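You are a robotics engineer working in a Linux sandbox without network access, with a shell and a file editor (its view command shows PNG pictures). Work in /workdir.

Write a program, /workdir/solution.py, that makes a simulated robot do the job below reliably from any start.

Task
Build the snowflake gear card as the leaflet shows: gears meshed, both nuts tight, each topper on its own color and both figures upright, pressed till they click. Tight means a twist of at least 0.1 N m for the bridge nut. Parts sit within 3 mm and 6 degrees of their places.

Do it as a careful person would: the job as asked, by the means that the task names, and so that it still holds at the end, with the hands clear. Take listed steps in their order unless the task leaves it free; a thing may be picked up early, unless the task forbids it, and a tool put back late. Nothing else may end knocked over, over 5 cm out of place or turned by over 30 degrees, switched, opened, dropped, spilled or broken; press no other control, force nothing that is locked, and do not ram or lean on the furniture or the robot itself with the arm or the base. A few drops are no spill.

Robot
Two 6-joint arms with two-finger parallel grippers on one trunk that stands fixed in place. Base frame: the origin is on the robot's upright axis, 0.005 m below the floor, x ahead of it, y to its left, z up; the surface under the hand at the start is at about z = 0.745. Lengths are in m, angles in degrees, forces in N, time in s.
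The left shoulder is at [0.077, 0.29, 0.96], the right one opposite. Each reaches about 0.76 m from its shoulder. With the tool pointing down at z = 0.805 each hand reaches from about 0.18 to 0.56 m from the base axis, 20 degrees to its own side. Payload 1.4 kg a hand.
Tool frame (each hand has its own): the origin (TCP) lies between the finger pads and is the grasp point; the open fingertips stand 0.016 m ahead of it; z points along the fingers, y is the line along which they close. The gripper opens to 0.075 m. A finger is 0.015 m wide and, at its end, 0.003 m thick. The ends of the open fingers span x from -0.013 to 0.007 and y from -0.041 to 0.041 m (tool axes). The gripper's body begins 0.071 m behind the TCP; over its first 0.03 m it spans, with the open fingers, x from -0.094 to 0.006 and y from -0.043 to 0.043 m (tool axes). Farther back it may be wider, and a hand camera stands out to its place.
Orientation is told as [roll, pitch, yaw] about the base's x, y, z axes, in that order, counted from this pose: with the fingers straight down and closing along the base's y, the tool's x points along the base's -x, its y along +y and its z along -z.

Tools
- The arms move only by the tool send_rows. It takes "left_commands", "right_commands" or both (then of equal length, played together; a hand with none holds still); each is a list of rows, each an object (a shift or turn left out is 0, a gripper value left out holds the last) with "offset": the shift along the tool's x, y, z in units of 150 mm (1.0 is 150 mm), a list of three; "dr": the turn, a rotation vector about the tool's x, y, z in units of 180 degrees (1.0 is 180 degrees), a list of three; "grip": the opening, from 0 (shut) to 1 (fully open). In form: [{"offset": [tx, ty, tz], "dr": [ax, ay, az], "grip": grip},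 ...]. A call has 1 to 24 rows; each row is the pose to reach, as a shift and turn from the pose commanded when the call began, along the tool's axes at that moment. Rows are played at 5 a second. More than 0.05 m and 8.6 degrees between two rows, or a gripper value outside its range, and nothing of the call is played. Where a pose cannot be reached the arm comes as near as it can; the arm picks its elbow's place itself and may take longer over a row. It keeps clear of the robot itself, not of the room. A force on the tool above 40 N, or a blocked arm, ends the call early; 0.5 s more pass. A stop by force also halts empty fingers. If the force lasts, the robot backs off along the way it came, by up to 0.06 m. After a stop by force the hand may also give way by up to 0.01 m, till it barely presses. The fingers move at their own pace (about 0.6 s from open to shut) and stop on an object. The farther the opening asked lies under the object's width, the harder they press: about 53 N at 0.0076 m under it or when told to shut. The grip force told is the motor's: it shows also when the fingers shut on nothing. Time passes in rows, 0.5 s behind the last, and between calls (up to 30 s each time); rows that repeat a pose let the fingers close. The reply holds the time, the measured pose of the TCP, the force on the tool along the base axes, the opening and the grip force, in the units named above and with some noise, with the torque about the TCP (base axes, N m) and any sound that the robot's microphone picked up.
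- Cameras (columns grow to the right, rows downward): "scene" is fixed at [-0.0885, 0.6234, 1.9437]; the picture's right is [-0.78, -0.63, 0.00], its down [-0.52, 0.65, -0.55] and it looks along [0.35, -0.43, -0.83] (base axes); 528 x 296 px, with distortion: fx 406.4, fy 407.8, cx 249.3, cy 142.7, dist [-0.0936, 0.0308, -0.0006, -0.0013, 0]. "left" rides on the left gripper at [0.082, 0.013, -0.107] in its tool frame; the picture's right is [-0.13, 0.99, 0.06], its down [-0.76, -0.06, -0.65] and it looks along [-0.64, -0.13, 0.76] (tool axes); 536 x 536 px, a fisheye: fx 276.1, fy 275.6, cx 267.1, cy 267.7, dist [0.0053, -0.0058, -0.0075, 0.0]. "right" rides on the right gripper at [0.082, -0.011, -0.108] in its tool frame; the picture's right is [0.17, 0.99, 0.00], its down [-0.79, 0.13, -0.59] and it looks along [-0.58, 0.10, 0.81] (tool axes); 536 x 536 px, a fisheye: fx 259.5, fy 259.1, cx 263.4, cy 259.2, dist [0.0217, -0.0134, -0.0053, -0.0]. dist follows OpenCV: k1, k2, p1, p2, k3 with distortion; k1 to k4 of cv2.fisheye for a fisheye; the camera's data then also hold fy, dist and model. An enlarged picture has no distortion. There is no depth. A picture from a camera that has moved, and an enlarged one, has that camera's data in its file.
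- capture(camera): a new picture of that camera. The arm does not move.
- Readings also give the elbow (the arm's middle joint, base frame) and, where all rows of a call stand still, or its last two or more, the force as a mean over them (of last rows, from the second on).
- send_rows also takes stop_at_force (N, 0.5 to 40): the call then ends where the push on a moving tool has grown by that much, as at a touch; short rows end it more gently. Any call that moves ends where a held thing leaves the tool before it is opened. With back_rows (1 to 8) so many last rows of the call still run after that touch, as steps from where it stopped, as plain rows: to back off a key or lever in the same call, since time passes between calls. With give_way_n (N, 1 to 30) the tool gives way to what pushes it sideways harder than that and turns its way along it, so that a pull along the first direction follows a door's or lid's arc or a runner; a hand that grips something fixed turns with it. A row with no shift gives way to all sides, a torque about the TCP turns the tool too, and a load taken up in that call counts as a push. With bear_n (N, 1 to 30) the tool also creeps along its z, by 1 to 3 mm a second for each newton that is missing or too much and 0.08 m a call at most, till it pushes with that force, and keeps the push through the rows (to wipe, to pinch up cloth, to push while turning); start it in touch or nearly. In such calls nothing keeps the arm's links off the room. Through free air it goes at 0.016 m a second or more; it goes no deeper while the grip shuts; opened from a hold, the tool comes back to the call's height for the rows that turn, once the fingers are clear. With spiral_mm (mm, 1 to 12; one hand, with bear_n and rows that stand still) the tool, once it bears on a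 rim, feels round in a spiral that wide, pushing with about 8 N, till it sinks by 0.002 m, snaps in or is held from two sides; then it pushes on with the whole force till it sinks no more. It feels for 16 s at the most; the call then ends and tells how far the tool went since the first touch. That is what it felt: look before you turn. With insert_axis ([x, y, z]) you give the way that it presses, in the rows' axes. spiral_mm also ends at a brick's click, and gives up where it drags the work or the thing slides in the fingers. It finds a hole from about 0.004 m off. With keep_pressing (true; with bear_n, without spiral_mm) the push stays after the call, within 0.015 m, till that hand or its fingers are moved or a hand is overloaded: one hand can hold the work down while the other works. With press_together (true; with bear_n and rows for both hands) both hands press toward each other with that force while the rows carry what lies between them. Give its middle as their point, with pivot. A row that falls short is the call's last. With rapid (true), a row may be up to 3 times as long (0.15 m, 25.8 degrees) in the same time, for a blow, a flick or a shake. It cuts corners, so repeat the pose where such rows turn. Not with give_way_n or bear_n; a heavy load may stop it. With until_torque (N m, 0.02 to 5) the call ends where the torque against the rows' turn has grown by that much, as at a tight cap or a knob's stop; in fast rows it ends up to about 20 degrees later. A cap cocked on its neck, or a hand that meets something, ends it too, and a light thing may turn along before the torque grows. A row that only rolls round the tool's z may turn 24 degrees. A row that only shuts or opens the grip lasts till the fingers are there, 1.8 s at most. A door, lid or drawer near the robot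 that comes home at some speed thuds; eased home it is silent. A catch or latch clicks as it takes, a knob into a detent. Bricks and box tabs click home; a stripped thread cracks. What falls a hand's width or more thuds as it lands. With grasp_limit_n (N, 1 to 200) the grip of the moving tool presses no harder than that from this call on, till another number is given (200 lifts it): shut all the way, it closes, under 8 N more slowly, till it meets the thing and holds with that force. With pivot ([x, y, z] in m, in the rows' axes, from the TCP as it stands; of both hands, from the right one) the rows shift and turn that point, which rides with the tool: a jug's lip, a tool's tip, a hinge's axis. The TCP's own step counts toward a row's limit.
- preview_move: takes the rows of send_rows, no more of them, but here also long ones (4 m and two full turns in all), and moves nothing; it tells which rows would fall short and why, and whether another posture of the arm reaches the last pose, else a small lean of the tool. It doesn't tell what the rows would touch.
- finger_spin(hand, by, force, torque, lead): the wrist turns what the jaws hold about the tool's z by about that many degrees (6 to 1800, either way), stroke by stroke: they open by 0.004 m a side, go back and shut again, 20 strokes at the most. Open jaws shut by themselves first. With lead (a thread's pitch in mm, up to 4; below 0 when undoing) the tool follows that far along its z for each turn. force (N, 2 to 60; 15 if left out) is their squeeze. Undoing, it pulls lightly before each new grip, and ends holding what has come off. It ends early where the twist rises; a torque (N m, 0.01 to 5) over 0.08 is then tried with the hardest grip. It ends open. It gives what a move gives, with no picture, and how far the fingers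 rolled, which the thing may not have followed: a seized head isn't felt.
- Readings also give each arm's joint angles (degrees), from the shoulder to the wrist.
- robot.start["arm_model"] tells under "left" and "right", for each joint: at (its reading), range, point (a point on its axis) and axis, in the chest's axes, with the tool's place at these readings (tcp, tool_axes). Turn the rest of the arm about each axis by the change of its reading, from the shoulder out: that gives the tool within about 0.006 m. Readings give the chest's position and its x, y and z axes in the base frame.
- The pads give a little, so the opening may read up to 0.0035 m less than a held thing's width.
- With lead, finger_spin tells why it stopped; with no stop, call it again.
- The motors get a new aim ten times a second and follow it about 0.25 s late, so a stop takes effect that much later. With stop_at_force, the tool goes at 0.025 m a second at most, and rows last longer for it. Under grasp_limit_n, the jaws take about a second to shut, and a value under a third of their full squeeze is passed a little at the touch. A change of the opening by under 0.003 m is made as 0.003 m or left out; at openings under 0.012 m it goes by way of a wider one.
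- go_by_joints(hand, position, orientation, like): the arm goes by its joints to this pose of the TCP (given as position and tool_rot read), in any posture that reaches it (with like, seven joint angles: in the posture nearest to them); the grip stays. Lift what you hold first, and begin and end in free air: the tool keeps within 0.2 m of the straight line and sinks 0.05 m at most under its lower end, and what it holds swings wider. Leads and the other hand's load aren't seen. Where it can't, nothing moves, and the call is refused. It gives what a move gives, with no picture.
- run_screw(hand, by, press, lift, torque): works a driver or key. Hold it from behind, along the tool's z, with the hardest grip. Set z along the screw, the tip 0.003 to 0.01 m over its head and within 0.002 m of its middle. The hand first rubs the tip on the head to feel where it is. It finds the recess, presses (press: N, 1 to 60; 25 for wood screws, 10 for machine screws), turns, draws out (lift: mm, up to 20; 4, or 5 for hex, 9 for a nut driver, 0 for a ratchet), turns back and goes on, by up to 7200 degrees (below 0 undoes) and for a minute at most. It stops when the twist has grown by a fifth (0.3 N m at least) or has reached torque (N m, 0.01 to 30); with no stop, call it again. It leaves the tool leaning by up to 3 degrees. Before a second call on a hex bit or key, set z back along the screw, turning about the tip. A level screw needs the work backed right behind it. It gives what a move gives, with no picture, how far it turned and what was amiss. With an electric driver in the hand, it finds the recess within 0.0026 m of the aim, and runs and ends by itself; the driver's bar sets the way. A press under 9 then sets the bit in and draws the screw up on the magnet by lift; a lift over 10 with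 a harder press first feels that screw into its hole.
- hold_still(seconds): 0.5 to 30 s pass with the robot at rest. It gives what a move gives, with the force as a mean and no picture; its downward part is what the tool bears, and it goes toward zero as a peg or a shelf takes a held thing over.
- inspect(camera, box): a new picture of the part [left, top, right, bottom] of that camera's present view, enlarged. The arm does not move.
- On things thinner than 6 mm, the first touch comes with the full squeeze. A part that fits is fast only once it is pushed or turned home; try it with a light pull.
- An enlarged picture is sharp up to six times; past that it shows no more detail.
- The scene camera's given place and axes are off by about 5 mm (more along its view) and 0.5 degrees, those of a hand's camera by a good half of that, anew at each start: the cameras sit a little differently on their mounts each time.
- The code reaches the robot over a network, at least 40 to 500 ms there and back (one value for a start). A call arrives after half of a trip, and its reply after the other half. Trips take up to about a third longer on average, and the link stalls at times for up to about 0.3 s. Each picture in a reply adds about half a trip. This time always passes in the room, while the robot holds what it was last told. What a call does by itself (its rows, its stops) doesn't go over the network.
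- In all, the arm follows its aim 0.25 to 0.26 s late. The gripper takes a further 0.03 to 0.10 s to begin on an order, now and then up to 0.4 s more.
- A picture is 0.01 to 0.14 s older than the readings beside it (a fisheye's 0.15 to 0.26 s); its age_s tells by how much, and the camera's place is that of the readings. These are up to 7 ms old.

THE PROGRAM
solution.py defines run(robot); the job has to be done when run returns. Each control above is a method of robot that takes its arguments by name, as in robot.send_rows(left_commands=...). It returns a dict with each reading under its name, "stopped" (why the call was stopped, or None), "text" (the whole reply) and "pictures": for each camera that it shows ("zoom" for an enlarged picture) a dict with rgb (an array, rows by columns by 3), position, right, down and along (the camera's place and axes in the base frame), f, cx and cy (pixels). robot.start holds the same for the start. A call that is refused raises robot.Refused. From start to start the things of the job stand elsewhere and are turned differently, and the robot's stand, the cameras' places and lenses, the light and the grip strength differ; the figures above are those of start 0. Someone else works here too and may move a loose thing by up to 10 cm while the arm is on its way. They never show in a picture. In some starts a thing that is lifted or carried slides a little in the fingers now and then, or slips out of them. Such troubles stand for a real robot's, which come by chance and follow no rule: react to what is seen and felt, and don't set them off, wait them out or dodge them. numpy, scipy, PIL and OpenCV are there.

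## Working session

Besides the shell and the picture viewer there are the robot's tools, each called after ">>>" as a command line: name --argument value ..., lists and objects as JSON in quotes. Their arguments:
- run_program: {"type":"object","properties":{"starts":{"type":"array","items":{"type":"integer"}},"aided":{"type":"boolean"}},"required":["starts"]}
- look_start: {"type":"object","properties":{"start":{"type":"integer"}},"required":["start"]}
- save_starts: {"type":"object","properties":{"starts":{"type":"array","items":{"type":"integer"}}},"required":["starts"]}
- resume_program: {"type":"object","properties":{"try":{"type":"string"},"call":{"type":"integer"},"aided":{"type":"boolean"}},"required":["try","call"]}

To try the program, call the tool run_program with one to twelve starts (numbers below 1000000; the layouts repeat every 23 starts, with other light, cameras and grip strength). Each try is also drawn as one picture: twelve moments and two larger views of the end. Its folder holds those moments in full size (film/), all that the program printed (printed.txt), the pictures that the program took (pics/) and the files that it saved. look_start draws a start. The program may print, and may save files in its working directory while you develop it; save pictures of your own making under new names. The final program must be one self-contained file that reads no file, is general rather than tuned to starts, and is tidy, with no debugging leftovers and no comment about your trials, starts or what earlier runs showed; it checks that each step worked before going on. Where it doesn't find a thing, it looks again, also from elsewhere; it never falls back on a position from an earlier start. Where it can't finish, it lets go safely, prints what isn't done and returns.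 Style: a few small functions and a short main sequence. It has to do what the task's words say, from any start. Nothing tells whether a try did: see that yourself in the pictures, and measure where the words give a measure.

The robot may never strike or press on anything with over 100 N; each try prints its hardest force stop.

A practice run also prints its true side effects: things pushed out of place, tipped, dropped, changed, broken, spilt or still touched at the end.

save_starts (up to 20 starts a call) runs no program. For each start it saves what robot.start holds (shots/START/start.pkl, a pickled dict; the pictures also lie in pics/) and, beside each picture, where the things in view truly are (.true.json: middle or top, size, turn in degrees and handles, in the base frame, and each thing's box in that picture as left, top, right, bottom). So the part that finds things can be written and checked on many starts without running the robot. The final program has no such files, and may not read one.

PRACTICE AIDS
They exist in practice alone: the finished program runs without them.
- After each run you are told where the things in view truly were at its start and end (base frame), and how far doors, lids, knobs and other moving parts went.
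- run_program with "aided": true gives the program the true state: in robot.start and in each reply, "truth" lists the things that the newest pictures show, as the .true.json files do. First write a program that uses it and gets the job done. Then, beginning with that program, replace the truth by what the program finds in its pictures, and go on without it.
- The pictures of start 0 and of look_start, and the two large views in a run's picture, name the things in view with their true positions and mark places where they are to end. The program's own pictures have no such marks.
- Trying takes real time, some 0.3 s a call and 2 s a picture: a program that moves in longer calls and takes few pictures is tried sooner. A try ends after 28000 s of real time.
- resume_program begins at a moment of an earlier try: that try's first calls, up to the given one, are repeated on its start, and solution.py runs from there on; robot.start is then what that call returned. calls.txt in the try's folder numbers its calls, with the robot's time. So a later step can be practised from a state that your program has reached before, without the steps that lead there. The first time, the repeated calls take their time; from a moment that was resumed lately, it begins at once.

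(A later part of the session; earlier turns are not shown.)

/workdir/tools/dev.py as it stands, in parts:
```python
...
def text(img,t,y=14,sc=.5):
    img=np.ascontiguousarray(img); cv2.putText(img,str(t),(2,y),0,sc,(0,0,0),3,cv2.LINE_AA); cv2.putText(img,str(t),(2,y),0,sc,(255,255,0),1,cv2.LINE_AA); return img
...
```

View /tmp/a.png

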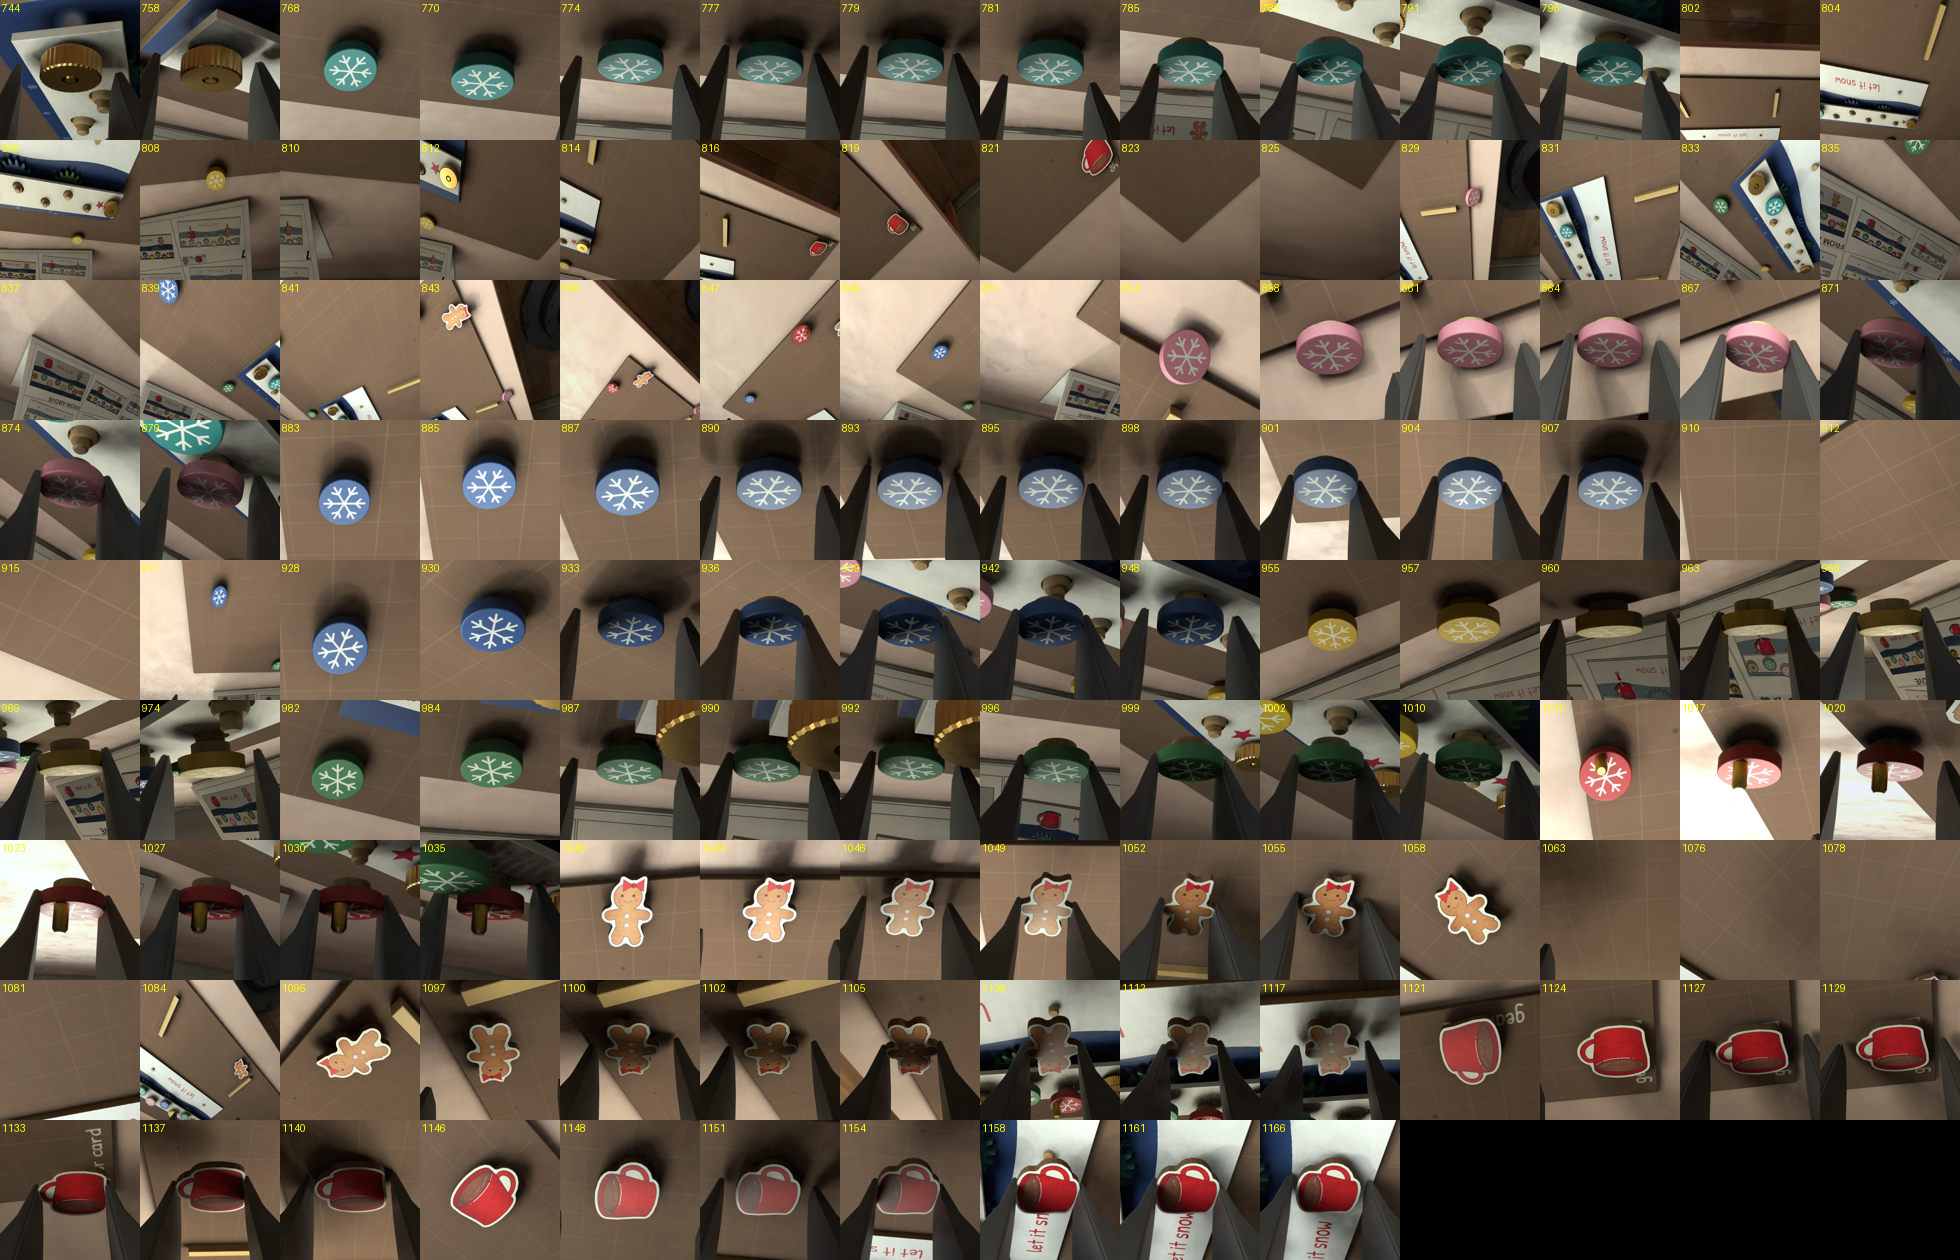

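View /tmp/b.png

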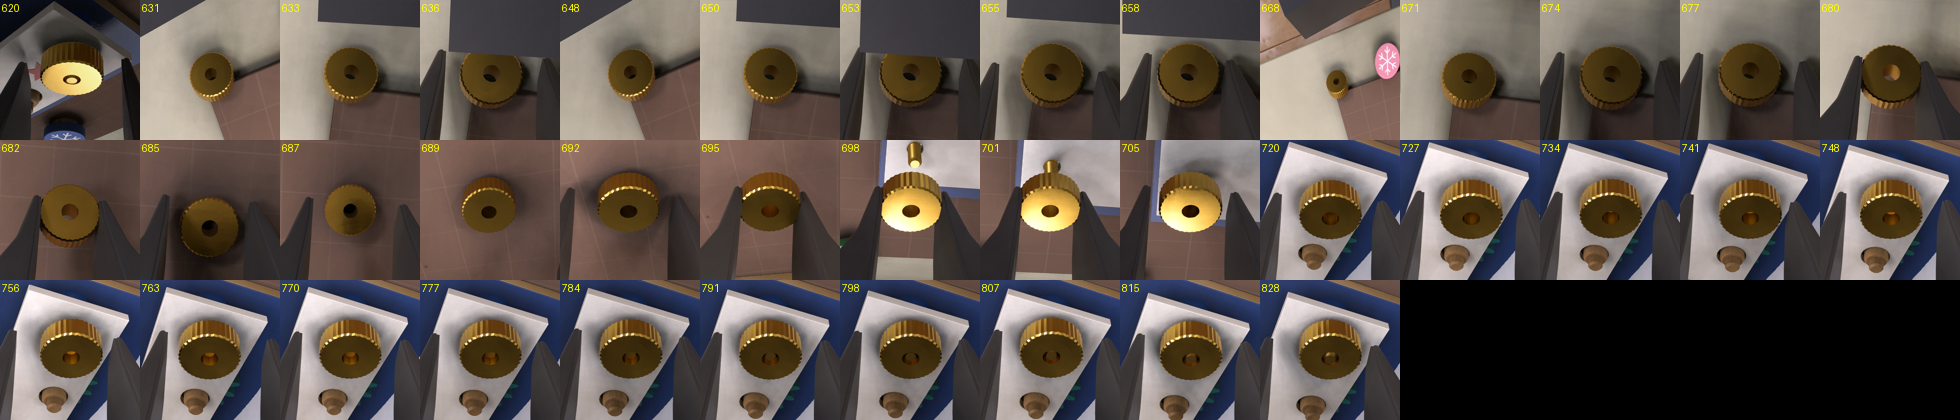

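View /tmp/c.png

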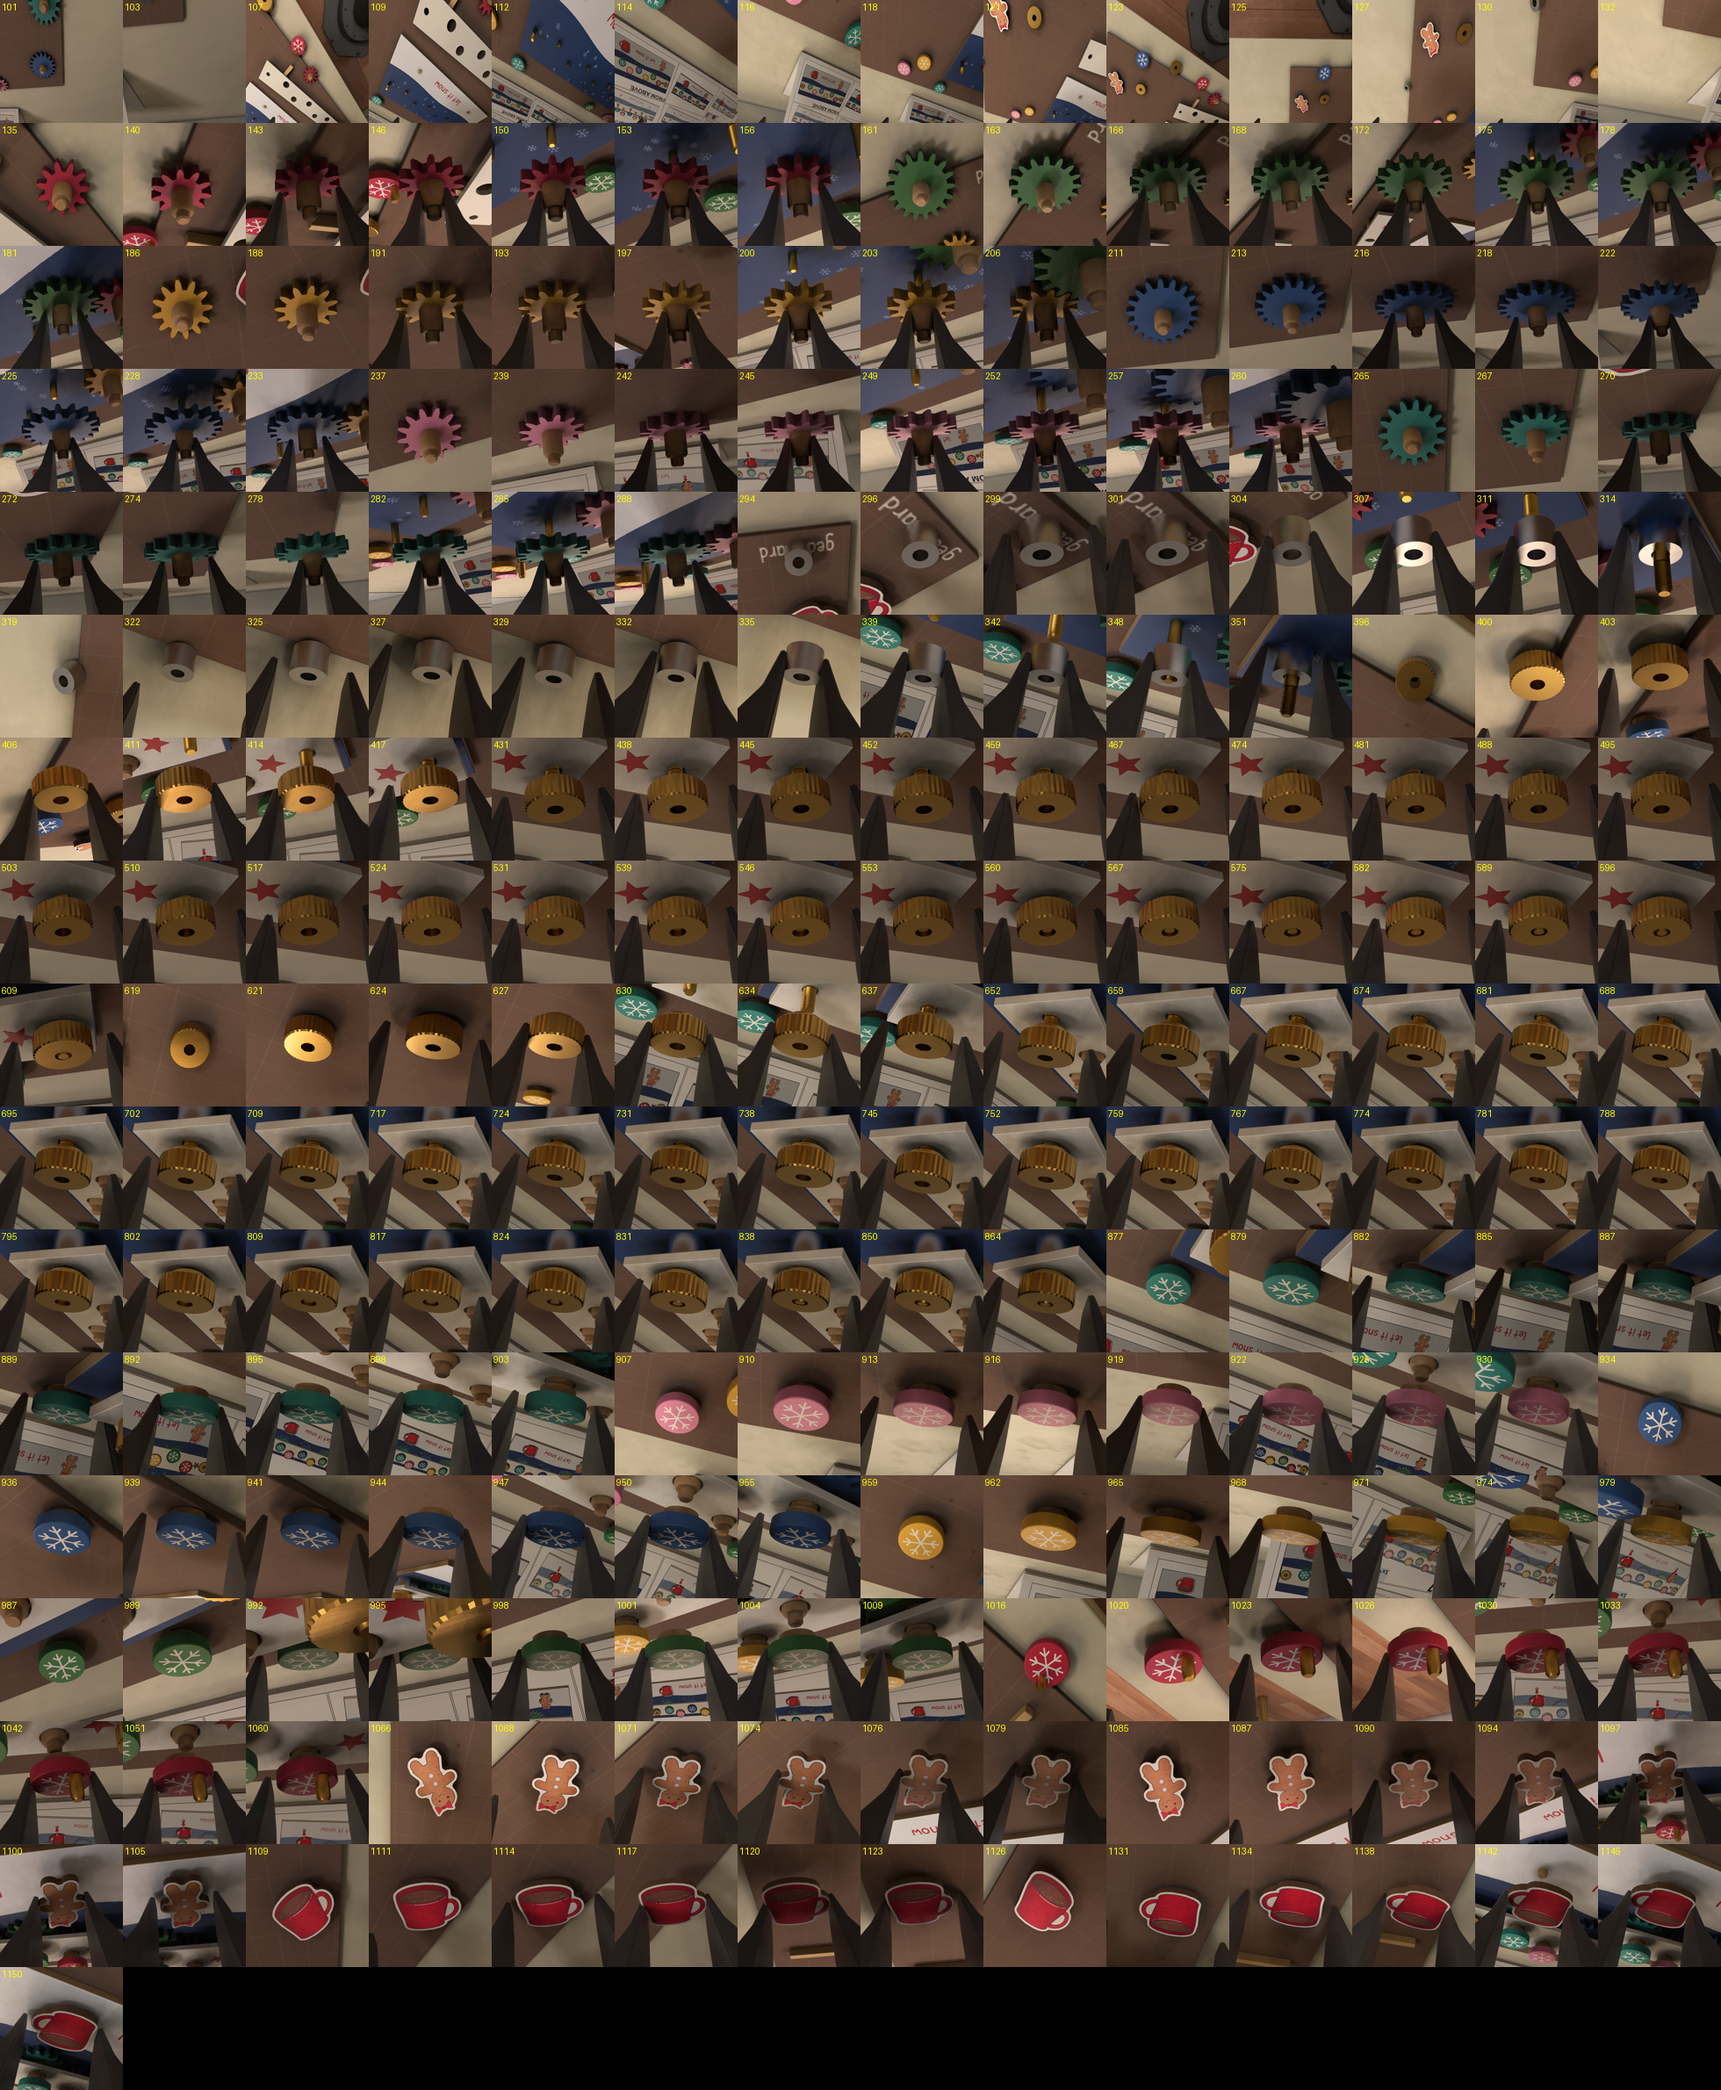

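```bash
cd /workdir; python - <<'E'
import glob,os
from PIL import Image,ImageDraw
n=lambda f:int(os.path.basename(f).split('_')[0])
fs=sorted([f for f in glob.glob('runs/045_start500009/pics/*.png') if 679<=n(f)<=689 and 'zoom' in f],key=n)
S=Image.new('RGB',(360*len(fs),360))
for i,f in enumerate(fs):
    im=Image.open(f).convert('RGB').resize((360,360)); ImageDraw.Draw(im).text((2,2),os.path.basename(f),fill='yellow'); S.paste(im,(i*360,0))
S.save('/tmp/a.png')
E
cmp solution.py runs/045_start500031/solution.py && echo same; python -m pyflakes solution.py 2>&1 | head; grep -n -i -E "open\(|imwrite|\.save\(|pickle|truth|debug|trial|start [0-9]|LOG\(|SHOW\(|TODO" solution.py; grep -n "print(" solution.py; sed -n 1,40p solution.py; grep -n "#" solution.py | cut -c1-170
```

```text
same
python3.13: No module named pyflakes
499:    flat = cv2.GaussianBlur(np.log(flat + 25), None, .8)
683:    red, green, blue = np.moveaxis(np.log(flat + 4), 2, 0)
720:        ratio = np.log((self.tint + 1e-6) / TINTS[COLOURS.index(colour)])
739:    colours = np.log(shot.colours(shot.project(apply(inv(shot.pose) @ pose, spots * unit))[None])[0] + 10)
1045:        _, green, blue = np.moveaxis(np.log(flat + 10), 2, 0)
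1772:        print("The card is built.")
1774:        print(f"Stopped: {trouble}. Not done: {', '.join(step[0] for step in to_do)}.")
"""Builds the snowflake gear card.

Robot poses are in millimetres and radians. The kit is described in its own units (the card is
220 units long); how many millimetres a unit has is measured at the start.
"""
import contextlib
import functools
import itertools
import re

import cv2
import numpy as np
from numpy.linalg import inv, norm
from scipy import fft, ndimage, optimize
from scipy.spatial import KDTree
from scipy.spatial.transform import Rotation

DEG = np.pi / 180
X, Y, Z = np.eye(3)


class Trouble(Exception):
    """A step did not work out."""


class Stopped(Trouble):
    """The robot ended a move early."""


class Missing(Exception):
    """A part is nowhere to be found."""


MISHAPS = (Trouble, ValueError, IndexError)               # a fit that goes astray may end in a numerical error


# ---------------------------------------------------------------- geometry

def frame(shift=(0, 0, 0), turn=(0, 0, 0)):
    pose = np.eye(4)
34:MISHAPS = (Trouble, ValueError, IndexError)               # a fit that goes astray may end in a numerical error
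37:# ---------------------------------------------------------------- geometry
85:# ---------------------------------------------------------------- arms
91:STIFFNESS = np.array([80, 80, 80, 10, 10, 10]) * 1e3      # N mm per radian
92:FRICTION = np.array([.19, .98, .46, .43, .3, .26]) * DEG  # how far a joint trails its command
103:        self.errors = np.zeros((3, 6))                    # per joint: offset, flex, backlash
310:# ---------------------------------------------------------------- pictures
381:# ---------------------------------------------------------------- edge models
382:# An edge sample is a row of: point, direction along the edge, and the way the colour changes across
383:# it from its left to its right as the camera sees it (zero where any change will do).
517:# ---------------------------------------------------------------- the kit, in its own units
668:# Metal mirrors the dark hand over it, so that its hole may look lighter than its top.
677:# ---------------------------------------------------------------- finding things
826:# ---------------------------------------------------------------- calibration
878:# ---------------------------------------------------------------- the work place
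925:        self.loose, self.built, self.load = [], {}, None      # built: each fitted part's pose on the card
1088:# mm to the side, distance, turn, lean, and the angle by which the camera looks ahead
1122:# ---------------------------------------------------------------- choosing grips
1126:LEVEL = 16       # how many of the leans suit a part that lies level
1127:EVASIONS = [(0, 0, 0), (2.5, 0, 1.5), (2.5, 8, 21.5), (2.5, -8, 21.5)]  # mm higher, degrees of roll, cost
1128:STRIP_EVASIONS = EVASIONS[:2] + [(-1, 8, 7), (-1, -8, 7)]               # the higher finger too has to meet its edge
1129:PLAY = 3.5       # mm between each open finger and the part
1130:PAD_GIVE = 1.7   # mm by which the opening reads less than a held part's width
1131:STOP_COST = 4    # the cost of putting a part down and taking it anew
1132:TIGHT_SPOT = 70  # the cost of a pose in which the hand may graze something
1283:# ---------------------------------------------------------------- handling parts
1426:    squared = frame(Z * 10, np.cross(Y, held[:3, 2]) * held[1, 2]) @ frame(Z * -10)    # the jaws straighten what they hold
1565:        caught = down()                                   # the card has come up with the part
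1616:# ---------------------------------------------------------------- tightening a nut
1618:HOLDING_FORCE = 14    # N on the card
1619:SEATING_TWIST = .13   # N m at which a stroke ends
1620:TIGHT_TWIST = .2      # N m beyond the joints' friction
1683:# ---------------------------------------------------------------- the leaflet's steps
```

View /tmp/a.png

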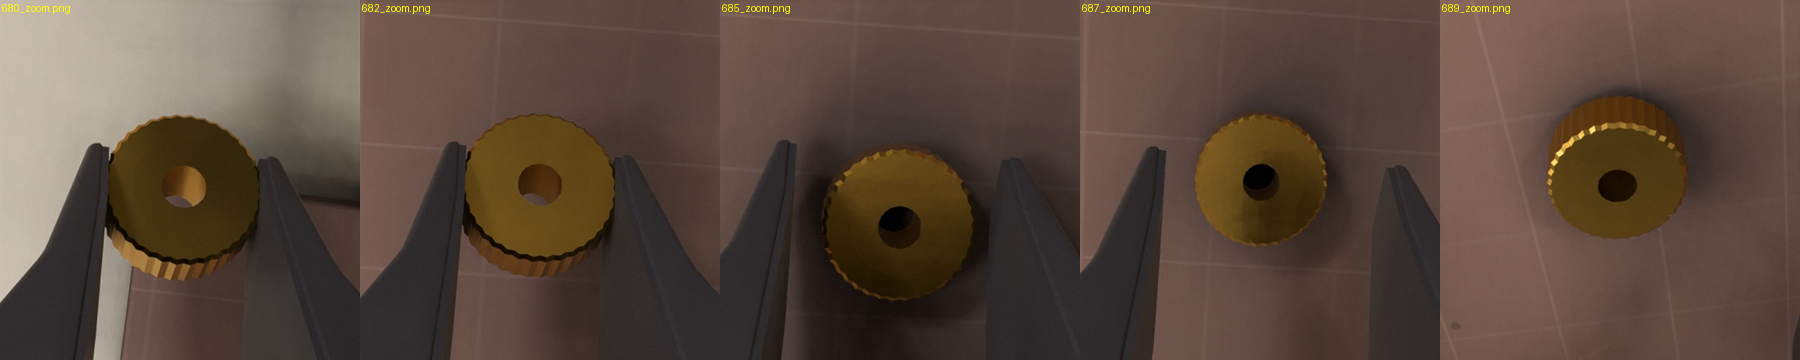

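```bash
cd /workdir; rm -rf __pycache__; cmp solution.py /tmp/sol_final045.py && echo "final in place"; wc -l solution.py
```

```text
final in place
1776 solution.py
```

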